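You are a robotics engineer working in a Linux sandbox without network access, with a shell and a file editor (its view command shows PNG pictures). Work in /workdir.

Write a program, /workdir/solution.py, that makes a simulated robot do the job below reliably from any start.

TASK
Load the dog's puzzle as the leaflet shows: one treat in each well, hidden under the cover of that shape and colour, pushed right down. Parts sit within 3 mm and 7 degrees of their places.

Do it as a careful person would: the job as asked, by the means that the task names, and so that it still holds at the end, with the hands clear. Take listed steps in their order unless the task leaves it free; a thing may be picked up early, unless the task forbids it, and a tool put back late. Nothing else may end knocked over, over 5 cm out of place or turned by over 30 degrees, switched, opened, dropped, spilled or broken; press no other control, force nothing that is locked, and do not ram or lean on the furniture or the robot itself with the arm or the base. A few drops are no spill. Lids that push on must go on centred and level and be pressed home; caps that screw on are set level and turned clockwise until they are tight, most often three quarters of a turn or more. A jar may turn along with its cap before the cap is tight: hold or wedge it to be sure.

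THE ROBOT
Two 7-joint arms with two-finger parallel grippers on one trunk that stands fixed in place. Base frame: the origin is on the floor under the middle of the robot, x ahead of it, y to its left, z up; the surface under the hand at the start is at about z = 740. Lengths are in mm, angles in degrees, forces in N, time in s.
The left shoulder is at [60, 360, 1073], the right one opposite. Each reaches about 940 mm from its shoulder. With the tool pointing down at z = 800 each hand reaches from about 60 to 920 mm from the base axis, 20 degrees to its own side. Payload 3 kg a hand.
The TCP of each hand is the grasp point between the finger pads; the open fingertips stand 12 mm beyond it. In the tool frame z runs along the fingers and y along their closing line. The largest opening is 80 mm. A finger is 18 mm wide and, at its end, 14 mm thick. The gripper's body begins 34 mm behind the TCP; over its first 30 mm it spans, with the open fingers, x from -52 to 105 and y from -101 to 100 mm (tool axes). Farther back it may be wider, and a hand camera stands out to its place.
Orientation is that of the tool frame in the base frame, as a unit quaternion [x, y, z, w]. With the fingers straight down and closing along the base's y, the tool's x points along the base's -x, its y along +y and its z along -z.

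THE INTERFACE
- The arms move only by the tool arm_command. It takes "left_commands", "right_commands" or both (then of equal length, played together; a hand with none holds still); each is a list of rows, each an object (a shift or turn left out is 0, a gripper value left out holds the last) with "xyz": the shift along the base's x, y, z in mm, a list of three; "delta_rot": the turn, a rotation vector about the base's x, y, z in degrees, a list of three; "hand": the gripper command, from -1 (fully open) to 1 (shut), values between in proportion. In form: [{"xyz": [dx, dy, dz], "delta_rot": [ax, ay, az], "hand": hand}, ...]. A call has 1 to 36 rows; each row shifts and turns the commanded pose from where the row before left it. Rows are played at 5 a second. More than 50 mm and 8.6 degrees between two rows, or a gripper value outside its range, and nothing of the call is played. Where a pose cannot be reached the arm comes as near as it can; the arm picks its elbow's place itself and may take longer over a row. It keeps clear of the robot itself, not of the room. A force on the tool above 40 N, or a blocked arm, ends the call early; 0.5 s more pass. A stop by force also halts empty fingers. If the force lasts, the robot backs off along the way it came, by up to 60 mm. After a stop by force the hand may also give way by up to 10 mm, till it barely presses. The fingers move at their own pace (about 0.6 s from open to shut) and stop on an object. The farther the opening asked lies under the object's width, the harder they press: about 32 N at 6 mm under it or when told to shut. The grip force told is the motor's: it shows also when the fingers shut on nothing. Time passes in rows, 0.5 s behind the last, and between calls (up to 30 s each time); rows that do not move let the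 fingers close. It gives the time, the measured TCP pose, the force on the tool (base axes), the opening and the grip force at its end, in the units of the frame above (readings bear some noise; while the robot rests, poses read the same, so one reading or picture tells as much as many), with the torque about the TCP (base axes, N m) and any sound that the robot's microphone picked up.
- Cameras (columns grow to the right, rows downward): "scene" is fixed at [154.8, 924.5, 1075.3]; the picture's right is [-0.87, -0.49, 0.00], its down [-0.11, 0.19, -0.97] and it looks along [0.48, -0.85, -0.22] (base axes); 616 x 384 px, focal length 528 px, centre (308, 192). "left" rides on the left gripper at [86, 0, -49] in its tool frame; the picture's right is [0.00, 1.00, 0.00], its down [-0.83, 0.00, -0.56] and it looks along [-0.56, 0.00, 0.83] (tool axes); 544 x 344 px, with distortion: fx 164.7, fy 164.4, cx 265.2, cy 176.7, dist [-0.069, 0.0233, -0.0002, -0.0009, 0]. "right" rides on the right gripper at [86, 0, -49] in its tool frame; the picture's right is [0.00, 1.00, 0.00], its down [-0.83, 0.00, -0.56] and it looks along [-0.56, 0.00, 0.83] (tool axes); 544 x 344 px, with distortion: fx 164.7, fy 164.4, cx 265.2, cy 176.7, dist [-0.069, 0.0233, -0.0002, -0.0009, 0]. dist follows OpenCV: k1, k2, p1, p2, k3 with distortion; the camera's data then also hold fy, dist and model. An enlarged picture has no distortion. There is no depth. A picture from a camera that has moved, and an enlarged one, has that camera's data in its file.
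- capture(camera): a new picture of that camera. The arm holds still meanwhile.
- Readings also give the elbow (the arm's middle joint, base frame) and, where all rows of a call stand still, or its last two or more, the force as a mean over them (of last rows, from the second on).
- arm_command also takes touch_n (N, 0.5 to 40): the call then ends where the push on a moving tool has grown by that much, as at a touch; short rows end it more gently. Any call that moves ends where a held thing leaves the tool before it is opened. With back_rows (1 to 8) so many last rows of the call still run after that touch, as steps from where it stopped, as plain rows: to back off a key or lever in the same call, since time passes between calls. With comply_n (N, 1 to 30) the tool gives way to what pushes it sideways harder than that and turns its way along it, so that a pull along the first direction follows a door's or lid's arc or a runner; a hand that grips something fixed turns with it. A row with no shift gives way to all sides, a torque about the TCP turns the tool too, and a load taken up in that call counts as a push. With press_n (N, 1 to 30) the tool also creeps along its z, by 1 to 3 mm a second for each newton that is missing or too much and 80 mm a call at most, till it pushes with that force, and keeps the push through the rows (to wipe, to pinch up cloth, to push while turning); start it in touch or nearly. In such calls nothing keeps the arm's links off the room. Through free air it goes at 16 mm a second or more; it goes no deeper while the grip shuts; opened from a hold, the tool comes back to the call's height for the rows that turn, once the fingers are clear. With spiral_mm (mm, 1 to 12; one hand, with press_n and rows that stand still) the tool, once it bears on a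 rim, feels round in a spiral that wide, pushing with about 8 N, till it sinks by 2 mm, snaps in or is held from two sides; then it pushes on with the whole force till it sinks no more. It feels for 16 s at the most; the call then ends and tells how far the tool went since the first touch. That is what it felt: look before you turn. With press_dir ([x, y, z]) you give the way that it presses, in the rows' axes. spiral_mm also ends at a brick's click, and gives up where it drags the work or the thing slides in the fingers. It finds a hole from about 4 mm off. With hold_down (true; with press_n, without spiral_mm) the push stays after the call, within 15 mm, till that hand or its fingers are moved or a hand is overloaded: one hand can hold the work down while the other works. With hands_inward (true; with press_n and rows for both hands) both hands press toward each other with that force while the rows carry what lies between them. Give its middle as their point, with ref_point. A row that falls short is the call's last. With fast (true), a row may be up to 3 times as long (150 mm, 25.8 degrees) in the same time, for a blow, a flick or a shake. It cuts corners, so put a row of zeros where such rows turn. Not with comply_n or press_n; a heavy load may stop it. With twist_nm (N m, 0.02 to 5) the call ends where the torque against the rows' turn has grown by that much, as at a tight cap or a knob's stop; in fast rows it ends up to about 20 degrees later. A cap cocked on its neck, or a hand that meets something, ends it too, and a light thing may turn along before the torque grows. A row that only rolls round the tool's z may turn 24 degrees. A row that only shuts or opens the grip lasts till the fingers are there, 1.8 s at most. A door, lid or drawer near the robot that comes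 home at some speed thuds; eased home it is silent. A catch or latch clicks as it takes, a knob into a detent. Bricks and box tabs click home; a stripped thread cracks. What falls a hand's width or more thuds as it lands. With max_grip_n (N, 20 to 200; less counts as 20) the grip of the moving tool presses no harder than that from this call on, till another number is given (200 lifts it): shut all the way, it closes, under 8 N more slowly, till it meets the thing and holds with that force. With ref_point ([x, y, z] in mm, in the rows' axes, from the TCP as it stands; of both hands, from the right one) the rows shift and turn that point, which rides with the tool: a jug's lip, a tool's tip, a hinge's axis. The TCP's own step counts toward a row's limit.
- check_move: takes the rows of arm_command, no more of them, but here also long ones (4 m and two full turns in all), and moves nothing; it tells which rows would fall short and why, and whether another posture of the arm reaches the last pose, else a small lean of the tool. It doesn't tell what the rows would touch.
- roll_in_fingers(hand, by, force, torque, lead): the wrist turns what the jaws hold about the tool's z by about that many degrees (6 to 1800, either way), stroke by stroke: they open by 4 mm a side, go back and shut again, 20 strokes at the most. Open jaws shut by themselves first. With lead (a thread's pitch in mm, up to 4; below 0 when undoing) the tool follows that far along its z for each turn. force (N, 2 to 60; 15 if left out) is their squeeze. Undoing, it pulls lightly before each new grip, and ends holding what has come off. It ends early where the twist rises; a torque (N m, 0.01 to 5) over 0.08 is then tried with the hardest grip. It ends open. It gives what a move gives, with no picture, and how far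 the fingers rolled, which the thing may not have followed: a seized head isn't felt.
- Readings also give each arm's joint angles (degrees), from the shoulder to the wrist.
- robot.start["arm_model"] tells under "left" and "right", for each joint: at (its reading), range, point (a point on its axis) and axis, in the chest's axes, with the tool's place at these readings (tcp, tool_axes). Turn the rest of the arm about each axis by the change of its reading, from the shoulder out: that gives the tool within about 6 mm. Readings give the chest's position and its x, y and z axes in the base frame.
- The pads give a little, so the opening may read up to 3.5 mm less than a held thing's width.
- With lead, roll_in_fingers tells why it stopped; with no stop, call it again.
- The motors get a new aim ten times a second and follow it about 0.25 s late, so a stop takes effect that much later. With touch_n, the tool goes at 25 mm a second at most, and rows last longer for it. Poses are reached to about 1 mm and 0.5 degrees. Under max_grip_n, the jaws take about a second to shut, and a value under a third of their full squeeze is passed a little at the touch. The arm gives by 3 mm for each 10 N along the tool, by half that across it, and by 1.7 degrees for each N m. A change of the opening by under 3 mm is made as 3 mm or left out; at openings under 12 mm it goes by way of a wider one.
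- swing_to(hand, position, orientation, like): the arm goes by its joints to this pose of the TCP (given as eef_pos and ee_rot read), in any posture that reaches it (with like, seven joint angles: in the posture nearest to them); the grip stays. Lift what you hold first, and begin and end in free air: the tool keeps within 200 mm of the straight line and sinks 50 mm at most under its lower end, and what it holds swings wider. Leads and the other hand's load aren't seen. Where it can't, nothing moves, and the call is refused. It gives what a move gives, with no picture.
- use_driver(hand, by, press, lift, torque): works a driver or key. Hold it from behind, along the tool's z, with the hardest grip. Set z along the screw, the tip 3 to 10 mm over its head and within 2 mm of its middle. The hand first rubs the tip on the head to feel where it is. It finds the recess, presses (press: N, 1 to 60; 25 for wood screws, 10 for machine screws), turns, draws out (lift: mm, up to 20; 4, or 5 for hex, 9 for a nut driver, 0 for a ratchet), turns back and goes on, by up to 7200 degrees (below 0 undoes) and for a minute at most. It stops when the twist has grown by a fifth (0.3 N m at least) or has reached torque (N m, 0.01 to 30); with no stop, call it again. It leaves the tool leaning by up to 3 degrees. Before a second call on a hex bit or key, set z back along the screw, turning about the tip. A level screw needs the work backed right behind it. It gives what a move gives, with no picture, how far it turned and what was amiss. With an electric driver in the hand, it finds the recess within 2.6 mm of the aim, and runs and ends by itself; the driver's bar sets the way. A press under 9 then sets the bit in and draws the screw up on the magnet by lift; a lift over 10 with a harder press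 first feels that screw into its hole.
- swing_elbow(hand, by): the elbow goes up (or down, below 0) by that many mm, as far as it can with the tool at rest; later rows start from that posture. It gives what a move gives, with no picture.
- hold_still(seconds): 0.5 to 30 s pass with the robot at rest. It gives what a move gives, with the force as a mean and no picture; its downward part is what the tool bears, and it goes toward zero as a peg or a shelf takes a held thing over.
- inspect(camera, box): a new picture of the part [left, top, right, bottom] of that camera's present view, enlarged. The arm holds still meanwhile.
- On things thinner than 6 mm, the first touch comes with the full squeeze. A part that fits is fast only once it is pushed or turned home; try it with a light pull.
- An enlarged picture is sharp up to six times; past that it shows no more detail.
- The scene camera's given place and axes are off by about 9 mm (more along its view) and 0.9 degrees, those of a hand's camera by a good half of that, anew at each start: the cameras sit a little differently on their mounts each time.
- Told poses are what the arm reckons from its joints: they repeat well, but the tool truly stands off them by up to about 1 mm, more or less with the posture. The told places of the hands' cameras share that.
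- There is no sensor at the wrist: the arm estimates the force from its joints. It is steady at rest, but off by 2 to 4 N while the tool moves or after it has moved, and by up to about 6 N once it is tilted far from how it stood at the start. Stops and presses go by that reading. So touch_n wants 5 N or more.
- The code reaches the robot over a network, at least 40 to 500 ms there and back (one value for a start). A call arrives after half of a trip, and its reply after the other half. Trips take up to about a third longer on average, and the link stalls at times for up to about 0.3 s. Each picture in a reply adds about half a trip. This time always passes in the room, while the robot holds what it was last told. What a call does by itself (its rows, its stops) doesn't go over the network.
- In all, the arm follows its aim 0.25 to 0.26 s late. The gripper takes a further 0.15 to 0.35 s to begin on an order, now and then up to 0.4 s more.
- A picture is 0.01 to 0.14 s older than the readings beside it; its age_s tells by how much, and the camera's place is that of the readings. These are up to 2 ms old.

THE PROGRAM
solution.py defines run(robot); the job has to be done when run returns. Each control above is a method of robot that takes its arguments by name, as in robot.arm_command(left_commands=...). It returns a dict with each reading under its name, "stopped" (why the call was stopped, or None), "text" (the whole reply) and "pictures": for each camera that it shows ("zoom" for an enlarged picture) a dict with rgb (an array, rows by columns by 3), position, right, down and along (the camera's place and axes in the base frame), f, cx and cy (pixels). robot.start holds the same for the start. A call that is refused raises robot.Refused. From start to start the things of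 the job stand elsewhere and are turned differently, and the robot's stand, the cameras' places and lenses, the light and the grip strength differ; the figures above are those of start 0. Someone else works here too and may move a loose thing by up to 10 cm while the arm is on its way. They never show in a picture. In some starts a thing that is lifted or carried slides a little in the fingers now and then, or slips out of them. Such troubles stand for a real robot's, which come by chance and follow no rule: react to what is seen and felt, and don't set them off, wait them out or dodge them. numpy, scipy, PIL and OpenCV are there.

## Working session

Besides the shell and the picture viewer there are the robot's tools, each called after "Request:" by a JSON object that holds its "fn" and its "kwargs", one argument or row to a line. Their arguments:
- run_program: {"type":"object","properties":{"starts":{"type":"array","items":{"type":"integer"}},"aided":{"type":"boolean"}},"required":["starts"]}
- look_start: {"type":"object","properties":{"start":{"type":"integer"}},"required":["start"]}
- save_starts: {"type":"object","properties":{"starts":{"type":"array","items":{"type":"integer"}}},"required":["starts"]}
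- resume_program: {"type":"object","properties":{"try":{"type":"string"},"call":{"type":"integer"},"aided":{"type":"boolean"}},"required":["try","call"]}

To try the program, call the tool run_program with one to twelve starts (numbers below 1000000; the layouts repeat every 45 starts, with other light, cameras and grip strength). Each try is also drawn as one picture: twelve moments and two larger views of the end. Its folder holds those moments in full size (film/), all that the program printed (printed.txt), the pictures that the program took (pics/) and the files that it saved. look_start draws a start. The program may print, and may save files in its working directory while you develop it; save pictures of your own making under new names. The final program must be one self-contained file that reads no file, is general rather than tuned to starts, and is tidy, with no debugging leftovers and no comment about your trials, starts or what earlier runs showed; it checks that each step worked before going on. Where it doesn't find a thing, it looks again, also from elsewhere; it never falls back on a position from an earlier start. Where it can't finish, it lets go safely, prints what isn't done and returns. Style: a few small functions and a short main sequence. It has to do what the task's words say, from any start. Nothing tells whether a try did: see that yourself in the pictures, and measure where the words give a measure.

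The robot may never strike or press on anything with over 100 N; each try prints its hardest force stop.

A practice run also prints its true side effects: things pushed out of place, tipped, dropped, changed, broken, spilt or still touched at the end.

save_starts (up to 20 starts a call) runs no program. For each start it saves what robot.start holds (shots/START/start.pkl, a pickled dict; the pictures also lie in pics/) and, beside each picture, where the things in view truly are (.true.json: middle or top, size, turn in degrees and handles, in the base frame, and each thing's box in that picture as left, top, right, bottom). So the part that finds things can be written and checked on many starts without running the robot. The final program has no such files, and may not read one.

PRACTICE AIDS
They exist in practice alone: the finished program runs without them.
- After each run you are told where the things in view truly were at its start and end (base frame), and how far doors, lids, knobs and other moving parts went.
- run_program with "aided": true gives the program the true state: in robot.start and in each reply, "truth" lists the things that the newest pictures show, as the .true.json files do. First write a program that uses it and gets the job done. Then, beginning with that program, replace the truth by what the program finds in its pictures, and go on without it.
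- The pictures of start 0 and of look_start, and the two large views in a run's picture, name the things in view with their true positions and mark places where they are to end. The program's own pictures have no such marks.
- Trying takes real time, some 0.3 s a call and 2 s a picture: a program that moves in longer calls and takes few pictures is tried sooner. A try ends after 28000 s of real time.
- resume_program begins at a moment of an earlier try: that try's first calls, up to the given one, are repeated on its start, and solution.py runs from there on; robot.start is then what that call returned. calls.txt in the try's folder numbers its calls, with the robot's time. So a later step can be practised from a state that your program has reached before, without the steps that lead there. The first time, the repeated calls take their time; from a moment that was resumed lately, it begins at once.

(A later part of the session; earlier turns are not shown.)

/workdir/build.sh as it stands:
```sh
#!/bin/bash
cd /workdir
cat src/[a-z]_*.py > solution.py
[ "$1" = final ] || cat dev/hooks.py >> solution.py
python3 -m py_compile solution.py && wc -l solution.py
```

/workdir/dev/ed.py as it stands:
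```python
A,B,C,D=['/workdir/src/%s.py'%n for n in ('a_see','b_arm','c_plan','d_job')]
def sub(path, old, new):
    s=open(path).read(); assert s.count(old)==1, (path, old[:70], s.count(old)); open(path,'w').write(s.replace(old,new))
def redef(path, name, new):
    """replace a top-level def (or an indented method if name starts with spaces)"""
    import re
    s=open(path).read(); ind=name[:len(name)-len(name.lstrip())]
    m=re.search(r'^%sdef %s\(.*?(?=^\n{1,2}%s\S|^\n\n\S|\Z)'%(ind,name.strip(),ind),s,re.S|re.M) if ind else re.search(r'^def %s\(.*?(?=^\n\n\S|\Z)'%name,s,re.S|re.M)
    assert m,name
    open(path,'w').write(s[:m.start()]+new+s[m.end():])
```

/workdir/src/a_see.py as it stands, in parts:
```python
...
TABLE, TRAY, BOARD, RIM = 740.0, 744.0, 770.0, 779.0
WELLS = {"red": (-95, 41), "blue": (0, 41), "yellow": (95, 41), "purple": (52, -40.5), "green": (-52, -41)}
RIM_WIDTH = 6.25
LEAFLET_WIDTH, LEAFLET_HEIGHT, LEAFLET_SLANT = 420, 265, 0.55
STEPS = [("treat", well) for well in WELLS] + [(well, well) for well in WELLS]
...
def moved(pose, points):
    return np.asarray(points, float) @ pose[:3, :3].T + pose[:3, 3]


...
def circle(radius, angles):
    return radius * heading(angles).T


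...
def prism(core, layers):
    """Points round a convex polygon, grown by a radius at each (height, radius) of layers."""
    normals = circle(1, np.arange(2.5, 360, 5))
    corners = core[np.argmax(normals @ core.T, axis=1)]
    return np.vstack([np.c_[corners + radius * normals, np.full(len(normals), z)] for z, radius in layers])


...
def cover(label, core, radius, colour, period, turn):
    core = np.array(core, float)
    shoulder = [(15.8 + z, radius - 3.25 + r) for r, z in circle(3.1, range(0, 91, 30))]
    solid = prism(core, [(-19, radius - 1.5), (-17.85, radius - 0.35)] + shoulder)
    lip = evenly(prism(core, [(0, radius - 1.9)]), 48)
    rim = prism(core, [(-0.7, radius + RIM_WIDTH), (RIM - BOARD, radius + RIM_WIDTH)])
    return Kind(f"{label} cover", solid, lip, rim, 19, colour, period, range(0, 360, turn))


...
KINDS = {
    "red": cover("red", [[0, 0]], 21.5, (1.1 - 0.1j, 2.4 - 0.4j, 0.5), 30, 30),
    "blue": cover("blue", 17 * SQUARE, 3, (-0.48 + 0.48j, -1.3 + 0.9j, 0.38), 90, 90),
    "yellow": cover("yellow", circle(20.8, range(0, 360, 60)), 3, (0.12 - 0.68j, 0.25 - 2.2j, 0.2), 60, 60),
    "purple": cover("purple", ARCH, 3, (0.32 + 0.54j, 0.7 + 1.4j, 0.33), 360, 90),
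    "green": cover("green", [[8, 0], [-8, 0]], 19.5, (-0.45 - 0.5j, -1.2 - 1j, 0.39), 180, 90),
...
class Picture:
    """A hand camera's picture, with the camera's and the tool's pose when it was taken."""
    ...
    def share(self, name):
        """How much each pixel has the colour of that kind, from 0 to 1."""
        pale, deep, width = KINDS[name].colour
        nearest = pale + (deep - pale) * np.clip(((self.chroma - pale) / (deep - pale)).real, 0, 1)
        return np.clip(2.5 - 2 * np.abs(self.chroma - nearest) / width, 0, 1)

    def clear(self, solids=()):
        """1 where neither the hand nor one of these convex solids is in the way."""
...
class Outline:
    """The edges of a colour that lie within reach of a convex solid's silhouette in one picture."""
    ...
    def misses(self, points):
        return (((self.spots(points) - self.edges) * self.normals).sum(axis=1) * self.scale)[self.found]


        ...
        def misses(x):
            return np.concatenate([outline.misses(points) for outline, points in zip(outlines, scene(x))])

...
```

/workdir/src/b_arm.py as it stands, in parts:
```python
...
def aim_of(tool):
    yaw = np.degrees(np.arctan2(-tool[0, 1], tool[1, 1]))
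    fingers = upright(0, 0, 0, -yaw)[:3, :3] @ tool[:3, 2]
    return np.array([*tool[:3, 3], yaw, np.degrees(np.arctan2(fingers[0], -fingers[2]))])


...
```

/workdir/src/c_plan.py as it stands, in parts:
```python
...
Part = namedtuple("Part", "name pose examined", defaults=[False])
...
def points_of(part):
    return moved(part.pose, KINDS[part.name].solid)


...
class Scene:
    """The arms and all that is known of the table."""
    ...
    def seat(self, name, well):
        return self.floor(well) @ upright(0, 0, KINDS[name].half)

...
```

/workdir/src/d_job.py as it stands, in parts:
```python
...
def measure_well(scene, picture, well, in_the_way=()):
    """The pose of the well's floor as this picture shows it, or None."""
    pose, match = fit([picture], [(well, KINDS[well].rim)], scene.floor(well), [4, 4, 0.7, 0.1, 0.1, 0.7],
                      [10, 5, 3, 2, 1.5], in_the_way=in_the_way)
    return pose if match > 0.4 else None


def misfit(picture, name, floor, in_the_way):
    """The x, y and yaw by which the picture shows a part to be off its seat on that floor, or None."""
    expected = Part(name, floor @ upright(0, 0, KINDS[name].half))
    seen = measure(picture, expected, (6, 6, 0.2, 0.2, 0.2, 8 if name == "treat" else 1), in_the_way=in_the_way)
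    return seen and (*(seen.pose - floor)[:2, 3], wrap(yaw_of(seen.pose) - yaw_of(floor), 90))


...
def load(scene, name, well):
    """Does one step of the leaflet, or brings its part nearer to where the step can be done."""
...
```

View /workdir/runs/034_start0/film.png

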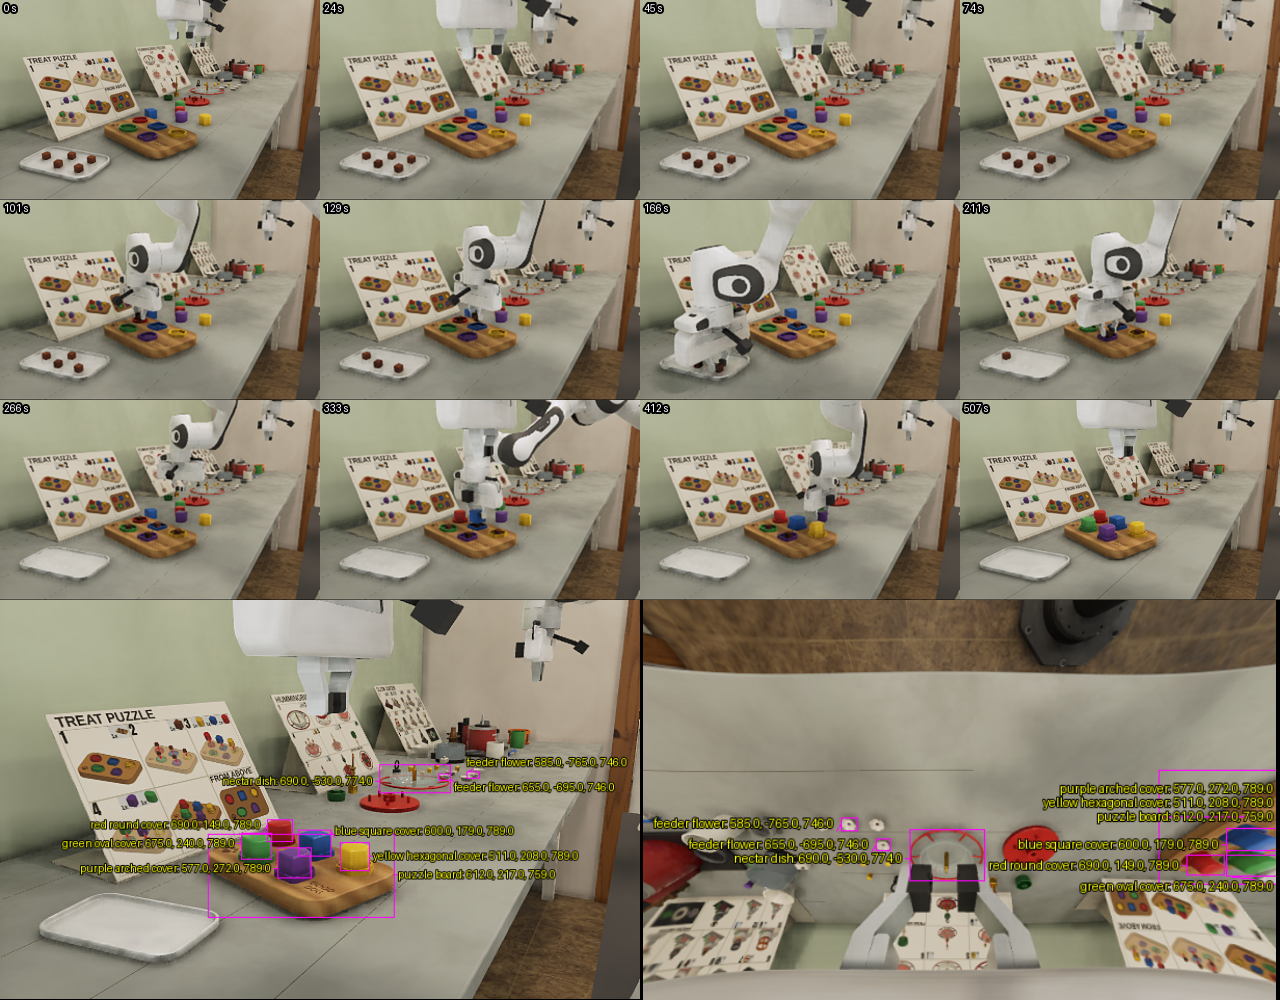

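```bash
cd /workdir && for s in 19 25 22; do echo == $s; grep -h "calibrate\|sits\|slide\|^load" runs/034_start$s/log.txt | tr '\n' ';' | sed 's/;load/\nload/g; s/   */ /g' | cut -c1-260; echo; done; python3 - <<'E'
import glob,re,numpy as np
v=[]
for f in glob.glob('/workdir/runs/0[1-3][0-9]_start*/log.txt'):
    if int(f.split('/')[-2][:3])<19: continue
    for l in open(f):
        m=re.match(r'\s+sits \[(.*)\] 2.8 ',l)
        if m: v.append(np.hypot(*map(float,m.group(1).split()[:2])))
v=np.array(v);print(len(v),np.percentile(v,[50,90,99,100]))
E
ls shots | head -50; cat shots/19/pics/*scene*.true.json 2>/dev/null | head -c 600
```

```text
== 19
calibrate [0.1 1.8 0.7] [668.6 101.1 770. -84.8 0. ] 0.9700000000000001;calibrate [-3.7 1.7 4.3] [668.1 100.3 770. -84.7 0. ] 0.9583333333333334
load ('treat', 'red'); sits [-0.5 -0.2 0.2] 1 True
load ('treat', 'blue'); sits [-0.4 0.8 0.2] 1 True
load ('treat', 'yellow'); sits [-0.3 1. 0.2] 1 False; sits [-0.3 1. 0.2] 5 True;slide [ 0.3 -1. ]; sits [ 0.3 0.1 -0.1] 1.2 True
load ('treat', 'purple'); sits [ 0. 1. -0.1] 1 False; sits [ 0. 1. -0.1] 5 True;slide [-0. -1.]; sits [ 0. 0.2 -0.5] 1.2 True
load ('treat', 'green'); sits [-0.3 -0.3 -0.2] 1 True
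load ('red', 'red'); sits [-0.6 -0.9 1.4] 2.8 True
load ('blue', 'blue'); sits [-0.6 1.8 0.5] 2.8 True
load ('yellow', 'yellow'); sits [ 0.1 0.2 -0.7] 2.8 True
load ('purple', 'purple'); sits [ 0.6 1. -1. ] 2.8 True
load ('green', 'green'); sits [-1.1 0.2 0.6] 2.8 True; sits [ 0.8 -0.7 0.4] 5 True; sits None 5 False; sits [0.2 0.4 0.2] 5 True; sits [-0.1 0.6 0. ] 5 True; sits [ 0.4 -0.1 -0. ] 5 True; sits [0.7 0.5 0. ] 5 True;

== 25
calibrate [-0. 5. 0.1] [ 547.5 127.8 770. -171.2 0. ] 0.9566666666666667;calibrate [2.4 1.2 8. ] [ 548.8 127.7 770. -171.3 0. ] 0.9524999999999999
load ('treat', 'red'); sits [ 0.4 2. -1.3] 1 False; sits [ 0.4 2. -1.3] 5 True;slide [-0.4 -2. ]; sits [ 0.4 0.5 -1. ] 1.2 True
load ('treat', 'blue'); sits [ 0.4 1.2 -0.7] 1 False; sits [ 0.4 1.2 -0.7] 5 True;slide [-0.4 -1.2]; sits [-0.3 -0.1 -0.8] 1.2 True
load ('treat', 'yellow'); sits [-0.1 0.9 -0.9] 1 True
load ('treat', 'purple'); sits [-0.9 0.8 -0.9] 1 False; sits [-0.9 0.8 -0.9] 5 True;slide [ 0.9 -0.8]; sits [ 0.6 0.1 -0.3] 1.2 True
load ('treat', 'green'); sits [-0.4 0.5 -0.1] 1 True
load ('red', 'red'); sits [ 0.7 1.7 -1.6] 2.8 True
load ('blue', 'blue'); sits [-0.6 1.3 0.5] 2.8 True
load ('yellow', 'yellow'); sits [-0.2 1.6 -0.9] 2.8 True
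load ('purple', 'purple'); sits [ 0.5 -0.2 -0.4] 2.8 True
load ('green', 'green'); sits [-0.2 1.2 -0.1] 2.8 True; sits [-0. -0.2 -0.2] 5 True; sits [ 0.8 -1.1 0. ] 5 True; sits None 5 False; sits [-0.1 0.2 -0. ] 5 True; sits [-0.7 -0.4 -0. ] 5 True; sits [1.1 0.9 0.4] 5 True;

== 22
calibrate [ 1. 2.3 -10.8] [631.2 54.3 770. 2.7 0. ] 0.9425000000000001;calibrate [4.9 1.9 3.8] [629.9 55. 770. 2.8 0. ] 0.9716666666666668
load ('treat', 'red'); sits [-0.4 0.4 0.1] 1 True
load ('treat', 'blue'); sits [-0.4 0.8 0.2] 1 True
load ('treat', 'yellow'); sits [-1.1 0.5 -0.2] 1 False; sits [-1.1 0.5 -0.2] 5 True;slide [ 1.1 -0.5]; sits [ 0.5 -0.3 -0.3] 1.2 True
load ('treat', 'purple'); sits [-0.4 0.2 0.2] 1 True
load ('treat', 'green'); sits [-0.9 -0.3 -0.1] 1 True
load ('red', 'red'); sits [-0.2 1.5 -0.7] 2.8 True
load ('blue', 'blue'); sits [-0.6 1.9 0.3] 2.8 True
load ('yellow', 'yellow'); sits [ 0.1 -0.9 -0.7] 2.8 True
load ('purple', 'purple'); sits [-0.6 1.5 -0.3] 2.8 True
load ('green', 'green'); sits [-0.6 0.5 1.2] 2.8 True; sits [ 0.5 0.3 -0.1] 5 True; sits [ 0.5 0.3 -0. ] 5 True; sits [ 1. -0. 0.2] 5 True; sits [0.1 0. 0. ] 5 True; sits [ 0.8 -0.5 0.2] 5 True;

132 [ 0.99371438  1.82927236  8.93192104 10.95536398]
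0
1
10
11
12
13
14
15
16
17
18
19
2
20
21
22
23
24
25
26
27
28
29
3
30
31
32
33
34
35
36
37
38
39
4
5
6
7
8
9
{"time_s": 0.0, "things": [{"name": "puzzle board", "centre": [669.0, 101.0, 759.0], "size": [300.0, 190.0, 39.0], "yaw": -85.0, "tilt": 0, "foot_top_z": [740.0, 779.0], "box": [153, 186, 309, 271]}, {"name": "dog treat", "centre": [565.0, 422.0, 753.0], "size": [18.0, 18.0, 18.0], "yaw": -111.0, "tilt": 0, "foot_top_z": [744.0, 762.0], "box": [183, 325, 204, 349]}, {"name": "red round cover", "centre": [629.0, -226.0, 759.0], "size": [43.0, 43.0, 38.0], "yaw": 158.0, "tilt": 0, "foot_top_z": [740.0, 778.0], "box": [311, 162, 331, 183]}, {"name": "dog treat", "centre": [554.0, 371.0, 753.0], "
```

```bash
cd /workdir && cat > dev/t_bias.py <<'E'
import glob,re,numpy as np
np.set_printoptions(suppress=True,precision=2,linewidth=200)
rows=[]
for f in sorted(glob.glob('/workdir/runs/0[1-3][0-9]_start*/log.txt')):
    run=f.split('/')[-2]
    if int(run[:3])<19 or 21<=int(run[:3])<=30: continue
    first={};step=None;yaw=None
    for l in open(f):
        if m:=re.match(r"load \('(\w+)', '(\w+)'\)",l): step=m.groups()
        elif l.startswith(('recover','review')): step=None
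        elif m:=re.match(r'\s+([LR]) t\d+ n\d+ (?:\{.*\})? ?\[([^\]]*)\]',l): a=list(map(float,m.group(2).split())); yaw=a[3]; lean=a[4]; hand=m.group(1)
        elif (m:=re.match(r'\s+sits \[(.*)\] ([\d.]+) True',l)) and step:
            e=complex(*map(float,m.group(1).split()[:2])); s=float(m.group(2))
            if step[0]=='treat' and s<2: first[step[1]]=(e,yaw,lean,hand)
            if s==2.8 and step[1] in first: rows.append((run,step[1],*first.pop(step[1]),e,yaw,lean,hand))
u=lambda a:np.exp(1j*np.radians(a))
rows=[r for r in rows if abs(r[4])<12 and abs(r[8])<12]
A=np.array([[-u(r[3]),u(r[7])] for r in rows]);d=np.array([r[6]-r[2] for r in rows])
print(len(d),'rms diff',np.sqrt(np.mean(abs(d)**2)),'mean',d.mean())
for name,M in (('tool',A),('tool+const',np.c_[A,np.ones(len(d))])):
    x=np.linalg.lstsq(M,d,rcond=None)[0];print(name,x,'rms',np.sqrt(np.mean(abs(d-M@x)**2)))
for w in 'red blue yellow purple green'.split():
    k=np.array([r[1]==w for r in rows]);x=np.linalg.lstsq(A[k],d[k],rcond=None)[0];print(w,k.sum(),x,'rms',np.sqrt(np.mean(abs(d[k])**2)).round(2),np.sqrt(np.mean(abs(d[k]-A[k]@x)**2)).round(2))
print('yaw1',np.percentile([r[3] for r in rows],[5,25,50,75,95]),'yaw2',np.percentile([r[7] for r in rows],[5,25,50,75,95]))
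E
python3 dev/t_bias.py; n=$(grep -B3 -m1 "sits" runs/034_start19/log.txt | grep -o "pic [0-9]*" | tail -1 | cut -d' ' -f2); grep -B2 "sits" runs/034_start19/log.txt | grep "misfit" | grep -o "pic [0-9]*" | tr '\n' ' '
```

```text
122 rms diff 0.8356797566877546 mean (-0.07131147540983608+0.289344262295082j)
tool [0.54+0.09j 0.58-0.j  ] rms 0.3296519172128905
tool+const [ 0.55+0.04j  0.59+0.j   -0.07-0.05j] rms 0.32320015870891605
red 26 [0.54+0.09j 0.73-0.01j] rms 0.93 0.17
blue 24 [0.47+0.08j 0.53+0.01j] rms 0.88 0.47
yellow 24 [0.43+0.12j 0.28-0.06j] rms 0.54 0.26
purple 24 [0.55+0.06j 0.71+0.03j] rms 0.93 0.19
green 24 [0.64+0.14j 0.63+0.01j] rms 0.83 0.22
yaw1 [-97.8  -87.17 -80.95 -22.23  85.9 ] yaw2 [-94.42 -71.03   3.55  82.67 101.18]
pic 34 pic 38 pic 42 pic 43 pic 47 pic 48 pic 52 pic 55 pic 58 pic 61 pic 64 pic 67 pic 68 pic 69 pic 70 pic 71 pic 72 pic 73 
```

```bash
cd /workdir && cat > dev/t_rim.py <<'E'
import glob,re,pickle,numpy as np,types,sys
src=''.join(open(f).read() for f in sorted(glob.glob('/workdir/src/[a-z]_*.py')))
S=types.ModuleType('S');exec(src,S.__dict__)
np.set_printoptions(suppress=True,precision=2,linewidth=200)
cases=[]
for d in sorted(glob.glob('/workdir/runs/034_start*'))+sorted(glob.glob('/workdir/runs/019_start*')):
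    P=pickle.load(open(d+'/shots.pkl','rb'));shots={s['n']:s for s in P['shots']};step=None
    for l in open(d+'/log.txt'):
        if m:=re.match(r"load \('(\w+)', '(\w+)'\)",l): step=m.groups()
        elif l.startswith(('recover','review')): step=None
        elif m:=re.match(r'\s+fit misfit .* pic (\d+)',l): n=int(m.group(1))
        elif (m:=re.match(r'\s+sits \[(.*)\] ([\d.]+) True',l)) and step and step[0]=='treat' and float(m.group(2))<2:
            s=shots[n];cases.append((step[1],P['board'],S.Picture(s['shot'],s['correction'],s['tool'],s['gap'],s['cast'])))
print(len(cases))
CORE={'red':([[0,0]],21.5),'blue':(17*S.SQUARE,3),'yellow':(S.circle(20.8,range(0,360,60)),3),'purple':(S.ARCH,3),'green':([[8,0],[-8,0]],19.5)}
base=None
for foot,top,cham,w in [(-.7,9,0,6.25),(-.7,8,0,6.25),(-.7,9,1,6.25),(-.7,9,2,6.25),(-1.5,9,0,6.25),(-1.5,8,0,6.25),(0,8,0,6.25),(0,7,0,6.25),(-.7,7.5,0,6.25),(-1,8,0,6.4),(-.7,8,0,6.1)]:
    for k,(core,r) in CORE.items():
        lay=[(foot,r+w),(top-cham,r+w),(top,r+w-cham)]
        S.KINDS[k]=S.KINDS[k]._replace(rim=S.prism(np.array(core,float),lay))
    out=[]
    for well,board,p in cases:
        sc=S.Scene.__new__(S.Scene);sc.board=board
        part=S.points_of(S.Part('treat',sc.seat('treat',well)))
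        floor=S.measure_well(sc,p,well,[part]);e=S.misfit(p,'treat',floor,[])
        pts=S.moved(p.from_base@floor,S.KINDS[well].rim)
        o=S.Outline(p,p.share(well),p.clear([part]),pts,1.5);ms=o.misses(pts)
        c=complex(e[0],e[1])/np.exp(1j*np.radians(S.aim_of(p.tool)[3]))
        out.append((c.real,c.imag,np.mean(np.minimum(abs(ms),.6)),floor[2,3]-770))
    out=np.array(out);base=out if base is None else base
    print((foot,top,cham,w),'shift',(out-base)[:,:2].mean(0),'miss %.4f'%out[:,2].mean(),'dz %.2f'%out[:,3].mean())
E
python3 dev/t_rim.py
```

```text
60
(-0.7, 9, 0, 6.25) shift [0. 0.] miss 0.1619 dz 0.20
(-0.7, 8, 0, 6.25) shift [-0.23 -0.01] miss 0.2656 dz 0.69
(-0.7, 9, 1, 6.25) shift [-0.23 -0.01] miss 0.2653 dz 0.69
(-0.7, 9, 2, 6.25) shift [-0.19 -0.01] miss 0.3267 dz 0.73
(-1.5, 9, 0, 6.25) shift [-0.19 -0.  ] miss 0.1387 dz 0.02
(-1.5, 8, 0, 6.25) shift [-0.51 -0.01] miss 0.2180 dz 0.66
(0, 8, 0, 6.25) shift [ 0.04 -0.01] miss 0.2928 dz 0.66
(0, 7, 0, 6.25) shift [ 0.12 -0.01] miss 0.3247 dz 0.65
(-0.7, 7.5, 0, 6.25) shift [-0.23 -0.01] miss 0.3083 dz 0.76
(-1, 8, 0, 6.4) shift [-0.42 -0.  ] miss 0.2118 dz 0.46
(-0.7, 8, 0, 6.1) shift [-0.11 -0.01] miss 0.3088 dz 0.83
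```

View /workdir/runs/034_start19/o034.jpg

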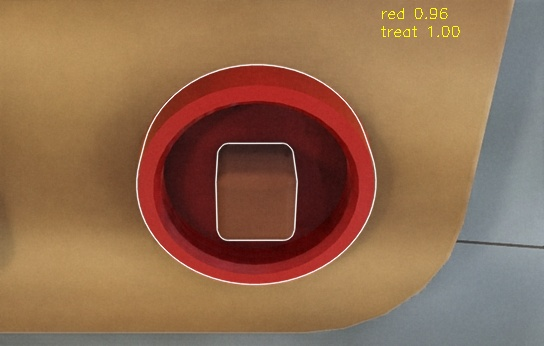

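```bash
cd /workdir && sed -i 's/^for foot,top,cham,w in .*/for foot,top,cham,w in [(-.7,9,0,6.25)]+[(f,9,c,w) for f in (-1.5,-2,-2.5,-3) for c in (0,0.5) for w in (6.1,6.25,6.4)]:/' dev/t_rim.py && python3 dev/t_rim.py
```

```text
60
(-0.7, 9, 0, 6.25) shift [0. 0.] miss 0.1619 dz 0.20
(-1.5, 9, 0, 6.1) shift [-0.18 -0.  ] miss 0.1502 dz 0.36
(-1.5, 9, 0, 6.25) shift [-0.19 -0.  ] miss 0.1387 dz 0.02
(-1.5, 9, 0, 6.4) shift [-0.19 -0.  ] miss 0.1485 dz -0.30
(-1.5, 9, 0.5, 6.1) shift [-0.34 -0.  ] miss 0.1982 dz 0.67
(-1.5, 9, 0.5, 6.25) shift [-0.37 -0.  ] miss 0.1644 dz 0.38
(-1.5, 9, 0.5, 6.4) shift [-0.39 -0.  ] miss 0.1513 dz 0.06
(-2, 9, 0, 6.1) shift [-0.29 -0.  ] miss 0.1367 dz 0.25
(-2, 9, 0, 6.25) shift [-0.29 -0.01] miss 0.1344 dz -0.09
(-2, 9, 0, 6.4) shift [-0.29 -0.01] miss 0.1573 dz -0.41
(-2, 9, 0.5, 6.1) shift [-0.47 -0.  ] miss 0.1725 dz 0.60
(-2, 9, 0.5, 6.25) shift [-0.49 -0.  ] miss 0.1460 dz 0.28
(-2, 9, 0.5, 6.4) shift [-0.5  -0.01] miss 0.1401 dz -0.05
(-2.5, 9, 0, 6.1) shift [-0.4  -0.01] miss 0.1338 dz 0.13
(-2.5, 9, 0, 6.25) shift [-0.39 -0.01] miss 0.1435 dz -0.20
(-2.5, 9, 0, 6.4) shift [-0.39 -0.01] miss 0.1771 dz -0.51
(-2.5, 9, 0.5, 6.1) shift [-0.6  -0.01] miss 0.1544 dz 0.50
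(-2.5, 9, 0.5, 6.25) shift [-0.6  -0.01] miss 0.1340 dz 0.17
(-2.5, 9, 0.5, 6.4) shift [-0.61 -0.01] miss 0.1382 dz -0.17
(-3, 9, 0, 6.1) shift [-0.5  -0.01] miss 0.1452 dz 0.03
(-3, 9, 0, 6.25) shift [-0.48 -0.01] miss 0.1656 dz -0.29
(-3, 9, 0, 6.4) shift [-0.47 -0.01] miss 0.2009 dz -0.58
(-3, 9, 0.5, 6.1) shift [-0.71 -0.01] miss 0.1455 dz 0.39
(-3, 9, 0.5, 6.25) shift [-0.71 -0.01] miss 0.1335 dz 0.05
(-3, 9, 0.5, 6.4) shift [-0.7  -0.01] miss 0.1503 dz -0.27
```

```bash
cd /workdir && python3 - <<'E'
import sys; sys.path.insert(0,'dev')
from ed import *
sub(A,"""    rim = prism(core, [(-0.7, radius + RIM_WIDTH), (RIM - BOARD, radius + RIM_WIDTH)])
""","""    rim = prism(core, [(z, radius + r) for z, r in RIM_PROFILE])
""")
sub(A,"RIM_WIDTH = 6.25\n","RIM_PROFILE = (-2.3, 6.25), (8.5, 6.25), (9, 5.75)  # height over the well's floor, width beyond the cover\n")
E
./build.sh; grep -n RIM_WIDTH src/*.py dev/hooks.py
```

```text
1355 solution.py
```

Request:
{"fn": "run_program", "kwargs": {
  "starts": [26,27,28,29,32,33]
}}

```text
start 26: the program ran to its end; ended at 475 s after 283 calls; force stops 0; side effects: none; picture: runs/035_start26/film.png
truly, at the start (base frame, mm): puzzle board middle [567.0, 212.0, 759.0], turned 9.0 degrees; dog treat middle [486.0, 486.0, 753.0], turned -117.0 degrees; red round cover middle [712.0, -156.0, 759.0], turned 55.0 degrees; dog treat middle [471.0, 437.0, 753.0], turned -113.0 degrees; blue square cover middle [760.0, -64.0, 759.0], turned -34.0 degrees; dog treat middle [548.0, 467.0, 753.0], turned -100.0 degrees; yellow hexagonal cover middle [477.0, 18.0, 759.0], turned 86.0 degrees; dog treat middle [533.0, 418.0, 753.0], turned -105.0 degrees; green oval cover middle [618.0, -136.0, 759.0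], turned -126.0 degrees; dog treat middle [603.0, 423.0, 753.0], turned -117.0 degrees; purple arched cover middle [601.0, 4.0, 759.0], turned 65.0 degrees; feeder cover middle [620.0, -305.0, 754.0], turned -90.0 degrees; ant moat middle [765.0, -295.0, 753.0], turned -90.0 degrees; puzzle leaflet middle [907.0, 277.0, 873.0], turned -78.0 degrees; treat plate middle [541.0, 442.0, 746.0], turned -107.0 degrees; hanger rod middle [765.0, -390.0, 795.0], turned 90.0 degrees
truly, at the end (base frame, mm): puzzle board middle [567.0, 212.0, 759.0], turned 9.0 degrees; dog treat middle [523.0, 162.0, 779.0], turned -171.0 degrees; red round cover middle [467.0, 236.0, 789.0], turned 62.0 degrees; dog treat middle [625.0, 181.0, 779.0], turned -81.0 degrees; blue square cover middle [561.0, 252.0, 789.0], turned 8.0 degrees; dog treat middle [654.0, 266.0, 779.0], turned -81.0 degrees; yellow hexagonal cover middle [655.0, 266.0, 789.0], turned 70.0 degrees; dog treat middle [467.0, 236.0, 779.0], turned -81.0 degrees; green oval cover middle [523.0, 162.0, 789.0], turned -171.0 degrees; dog treat middle [560.0, 252.0, 779.0], turned -171.0 degrees; purple arched cover middle [625.0, 179.0, 789.0], turned 9.0 degrees; treat plate middle [541.0, 442.0, 746.0], turned -107.0 degrees; nectar dish middle [640.0, -530.0, 774.0], turned -90.0 degrees; feeder flower middle [605.0, -695.0, 746.0], turned -21.0 degrees; feeder flower middle [535.0, -765.0, 746.0], turned -67.0 degrees; feeder cover middle [620.0, -305.0, 754.0], turned -90.0 degrees

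start 27: the program ran to its end; ended at 631 s after 353 calls; force stops 0; side effects: none; picture: runs/035_start27/film.png
truly, at the start (base frame, mm): puzzle board middle [494.0, -11.0, 759.0], turned -174.0 degrees; dog treat middle [539.0, 219.0, 753.0], turned -71.0 degrees; red round cover middle [757.0, -266.0, 759.0], turned -91.0 degrees; dog treat middle [564.0, 174.0, 753.0], turned -67.0 degrees; blue square cover middle [673.0, -180.0, 759.0], turned -115.0 degrees; dog treat middle [596.0, 251.0, 753.0], turned -54.0 degrees; yellow hexagonal cover middle [499.0, -209.0, 759.0], turned 73.0 degrees; dog treat middle [621.0, 205.0, 753.0], turned -59.0 degrees; green oval cover middle [489.0, -318.0, 759.0], turned -82.0 degrees; dog treat middle [665.0, 260.0, 753.0], turned -71.0 degrees; purple arched cover middle [570.0, -185.0, 759.0], turned -161.0 degrees; feeder cover middle [620.0, -455.0, 754.0], turned -90.0 degrees; treat plate middle [608.0, 228.0, 746.0], turned -61.0 degrees; ant moat middle [765.0, -445.0, 753.0], turned -90.0 degrees; hanger rod middle [765.0, -540.0, 795.0], turned 90.0 degrees; nectar dish middle [640.0, -680.0, 774.0], turned -90.0 degrees
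truly, at the end (base frame, mm): puzzle board middle [494.0, -11.0, 759.0], turned -174.0 degrees; dog treat middle [497.0, -51.0, 779.0], turned -83.0 degrees; red round cover middle [593.0, -41.0, 789.0], turned -83.0 degrees; dog treat middle [593.0, -41.0, 779.0], turned -84.0 degrees; blue square cover middle [498.0, -51.0, 789.0], turned -83.0 degrees; dog treat middle [438.0, 24.0, 779.0], turned -83.0 degrees; yellow hexagonal cover middle [405.0, -62.0, 789.0], turned 67.0 degrees; green oval cover middle [540.0, 36.0, 789.0], turned -174.0 degrees; dog treat middle [541.0, 36.0, 779.0], turned -83.0 degrees; purple arched cover middle [438.0, 24.0, 789.0], turned -173.0 degrees; feeder cover middle [620.0, -455.0, 754.0], turned -90.0 degrees; nectar dish middle [640.0, -680.0, 774.0], turned -90.0 degrees
Looking again: the right arm did not get where it was sent.

start 28: the program ran to its end; ended at 523 s after 288 calls; force stops 0; side effects: none; picture: runs/035_start28/film.png
truly, at the start (base frame, mm): puzzle board middle [653.0, 186.0, 759.0], turned -80.0 degrees; dog treat middle [580.0, 548.0, 753.0], turned -138.0 degrees; red round cover middle [681.0, -142.0, 759.0], turned 120.0 degrees; dog treat middle [548.0, 507.0, 753.0], turned -134.0 degrees; blue square cover middle [730.0, -70.0, 759.0], turned -84.0 degrees; dog treat middle [632.0, 508.0, 753.0], turned -121.0 degrees; yellow hexagonal cover middle [384.0, 97.0, 759.0], turned 6.0 degrees; dog treat middle [600.0, 467.0, 753.0], turned -126.0 degrees; green oval cover middle [431.0, -49.0, 759.0], turned 109.0 degrees; dog treat middle [667.0, 447.0, 753.0], turned -138.0 degrees; purple arched cover middle [646.0, -51.0, 759.0], turned 37.0 degrees;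 feeder cover middle [620.0, -305.0, 754.0], turned -90.0 degrees; ant moat middle [765.0, -295.0, 753.0], turned -90.0 degrees; hanger rod middle [765.0, -390.0, 795.0], turned 90.0 degrees; nectar dish middle [640.0, -530.0, 774.0], turned -90.0 degrees; treat plate middle [616.0, 487.0, 746.0], turned -128.0 degrees
truly, at the end (base frame, mm): puzzle board middle [654.0, 186.0, 759.0], turned -80.0 degrees; dog treat middle [603.0, 230.0, 779.0], turned -170.0 degrees; red round cover middle [677.0, 286.0, 789.0], turned 134.0 degrees; dog treat middle [621.0, 128.0, 779.0], turned -170.0 degrees; blue square cover middle [694.0, 193.0, 789.0], turned -80.0 degrees; dog treat middle [709.0, 99.0, 779.0], turned -170.0 degrees; yellow hexagonal cover middle [710.0, 99.0, 789.0], turned -20.0 degrees; dog treat middle [693.0, 193.0, 779.0], turned -80.0 degrees; green oval cover middle [603.0, 230.0, 789.0], turned 100.0 degrees; dog treat middle [677.0, 286.0, 779.0], turned -170.0 degrees; purple arched cover middle [622.0, 128.0, 789.0], turned -80.0 degrees; treat plate middle [616.0, 487.0, 746.0], turned -128.0 degrees; nectar dish middle [640.0, -530.0, 774.0], turned -90.0 degrees; feeder flower middle [605.0, -695.0, 746.0], turned -21.0 degrees; feeder flower middle [535.0, -765.0, 746.0], turned -67.0 degrees; feeder cover middle [620.0, -305.0, 754.0], turned -90.0 degrees

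start 29: the program ran to its end; ended at 561 s after 323 calls; force stops 0; side effects: none; picture: runs/035_start29/film.png
truly, at the start (base frame, mm): puzzle board middle [475.0, 157.0, 759.0], turned -14.0 degrees; dog treat middle [614.0, 507.0, 753.0], turned -105.0 degrees; red round cover middle [673.0, -86.0, 759.0], turned 84.0 degrees; dog treat middle [609.0, 456.0, 753.0], turned -102.0 degrees; blue square cover middle [721.0, 191.0, 759.0], turned 17.0 degrees; dog treat middle [679.0, 501.0, 753.0], turned -88.0 degrees; yellow hexagonal cover middle [438.0, -14.0, 759.0], turned 178.0 degrees; dog treat middle [674.0, 449.0, 753.0], turned -94.0 degrees; green oval cover middle [541.0, -165.0, 759.0], turned -94.0 degrees; dog treat middle [741.0, 469.0, 753.0], turned -105.0 degrees; purple arched cover middle [727.0, 6.0, 759.0], turned -180.0 degrees; treat plate middle [677.0, 475.0, 746.0], turned -96.0 degrees; feeder cover middle [620.0, -305.0, 754.0], turned -90.0 degrees; puzzle leaflet middle [929.0, 163.0, 873.0], turned -83.0 degrees
truly, at the end (base frame, mm): puzzle board middle [475.0, 157.0, 759.0], turned -14.0 degrees; dog treat middle [577.0, 174.0, 779.0], turned -104.0 degrees; red round cover middle [393.0, 219.0, 789.0], turned 79.0 degrees; dog treat middle [392.0, 220.0, 779.0], turned -104.0 degrees; blue square cover middle [485.0, 195.0, 789.0], turned -13.0 degrees; dog treat middle [415.0, 128.0, 779.0], turned -103.0 degrees; yellow hexagonal cover middle [577.0, 174.0, 789.0], turned 166.0 degrees; dog treat middle [485.0, 196.0, 779.0], turned -105.0 degrees; green oval cover middle [414.0, 128.0, 789.0], turned -14.0 degrees; dog treat middle [516.0, 105.0, 779.0], turned -104.0 degrees;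 purple arched cover middle [516.0, 105.0, 789.0], turned -14.0 degrees; nectar dish middle [640.0, -530.0, 774.0], turned -90.0 degrees; feeder flower middle [605.0, -695.0, 746.0], turned -21.0 degrees; feeder flower middle [535.0, -765.0, 746.0], turned -67.0 degrees; treat plate middle [677.0, 475.0, 746.0], turned -96.0 degrees; feeder cover middle [620.0, -305.0, 754.0], turned -90.0 degrees

start 32: the program ran to its end; ended at 620 s after 360 calls; force stops 0; side effects: none; picture: runs/035_start32/film.png
truly, at the start (base frame, mm): puzzle board middle [461.0, 197.0, 759.0], turned 83.0 degrees; dog treat middle [536.0, 501.0, 753.0], turned -112.0 degrees; red round cover middle [622.0, -182.0, 759.0], turned 91.0 degrees; dog treat middle [525.0, 450.0, 753.0], turned -109.0 degrees; blue square cover middle [755.0, -72.0, 759.0], turned 132.0 degrees; dog treat middle [600.0, 487.0, 753.0], turned -95.0 degrees; yellow hexagonal cover middle [561.0, -64.0, 759.0], turned 75.0 degrees; dog treat middle [589.0, 436.0, 753.0], turned -100.0 degrees; green oval cover middle [479.0, -29.0, 759.0], turned 90.0 degrees; dog treat middle [658.0, 448.0, 753.0], turned -112.0 degrees; purple arched cover middle [761.0, 100.0, 759.0], turned -157.0 degrees; feeder cover middle [620.0, -305.0, 754.0], turned -90.0 degrees; ant moat middle [765.0, -295.0, 753.0], turned -90.0 degrees; treat plate middle [594.0, 461.0, 746.0], turned -102.0 degrees; hanger rod middle [765.0, -390.0, 795.0], turned 90.0 degrees; nectar dish middle [640.0, -530.0, 774.0], turned -90.0 degrees
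truly, at the end (base frame, mm): puzzle board middle [461.0, 197.0, 759.0], turned 83.0 degrees; red round cover middle [409.0, 109.0, 789.0], turned 80.0 degrees; blue square cover middle [422.0, 203.0, 789.0], turned 172.0 degrees; dog treat middle [496.0, 141.0, 779.0], turned -97.0 degrees; yellow hexagonal cover middle [434.0, 296.0, 789.0], turned 82.0 degrees; green oval cover middle [496.0, 140.0, 789.0], turned 82.0 degrees; dog treat middle [509.0, 243.0, 779.0], turned -97.0 degrees; purple arched cover middle [509.0, 243.0, 789.0], turned 83.0 degrees; treat plate middle [594.0, 461.0, 746.0], turned -102.0 degrees; nectar dish middle [640.0, -530.0, 774.0], turned -90.0 degrees; feeder flower middle [605.0, -695.0, 746.0], turned -21.0 degrees; feeder flower middle [535.0, -765.0, 746.0], turned -67.0 degrees; feeder cover middle [620.0, -305.0, 754.0], turned -90.0 degrees
Looking again: the right arm did not get where it was sent.
Looking again: the purple cover slipped out of the fingers.

start 33: the program ran to its end; ended at 813 s after 408 calls; force stops 0; side effects: none; picture: runs/035_start33/film.png
truly, at the start (base frame, mm): puzzle board middle [603.0, 188.0, 759.0], turned -86.0 degrees; dog treat middle [583.0, 486.0, 753.0], turned -109.0 degrees; red round cover middle [599.0, -172.0, 759.0], turned 139.0 degrees; dog treat middle [575.0, 435.0, 753.0], turned -106.0 degrees; blue square cover middle [710.0, -104.0, 759.0], turned 177.0 degrees; dog treat middle [648.0, 476.0, 753.0], turned -92.0 degrees; yellow hexagonal cover middle [415.0, 5.0, 759.0], turned 147.0 degrees; dog treat middle [639.0, 424.0, 753.0], turned -97.0 degrees; green oval cover middle [409.0, -147.0, 759.0], turned 82.0 degrees; dog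 treat middle [708.0, 439.0, 753.0], turned -109.0 degrees; purple arched cover middle [600.0, -46.0, 759.0], turned 121.0 degrees; feeder cover middle [620.0, -305.0, 754.0], turned -90.0 degrees; treat plate middle [643.0, 450.0, 746.0], turned -99.0 degrees; ant moat middle [765.0, -295.0, 753.0], turned -90.0 degrees; puzzle leaflet middle [931.0, 131.0, 873.0], turned -96.0 degrees; hanger rod middle [765.0, -390.0, 795.0], turned 90.0 degrees
truly, at the end (base frame, mm): puzzle board middle [603.0, 188.0, 759.0], turned -86.0 degrees; dog treat middle [557.0, 237.0, 779.0], turned -86.0 degrees; red round cover middle [637.0, 285.0, 789.0], turned 136.0 degrees; blue square cover middle [643.0, 191.0, 789.0], turned -175.0 degrees; dog treat middle [566.0, 133.0, 779.0], turned -86.0 degrees; yellow hexagonal cover middle [650.0, 96.0, 789.0], turned 155.0 degrees; green oval cover middle [558.0, 237.0, 789.0], turned 95.0 degrees; purple arched cover middle [566.0, 133.0, 789.0], turned -86.0 degrees; nectar dish middle [640.0, -530.0, 774.0], turned -90.0 degrees; treat plate middle [643.0, 450.0, 746.0], turned -99.0 degrees; feeder flower middle [605.0, -695.0, 746.0], turned -21.0 degrees; feeder flower middle [535.0, -765.0, 746.0], turned -67.0 degrees; feeder cover middle [620.0, -305.0, 754.0], turned -90.0 degrees
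Looking again: the blue cover slipped out of the fingers.
Looking again: the purple cover slipped out of the fingers.
Looking again: the purple cover slipped out of the fingers.
```

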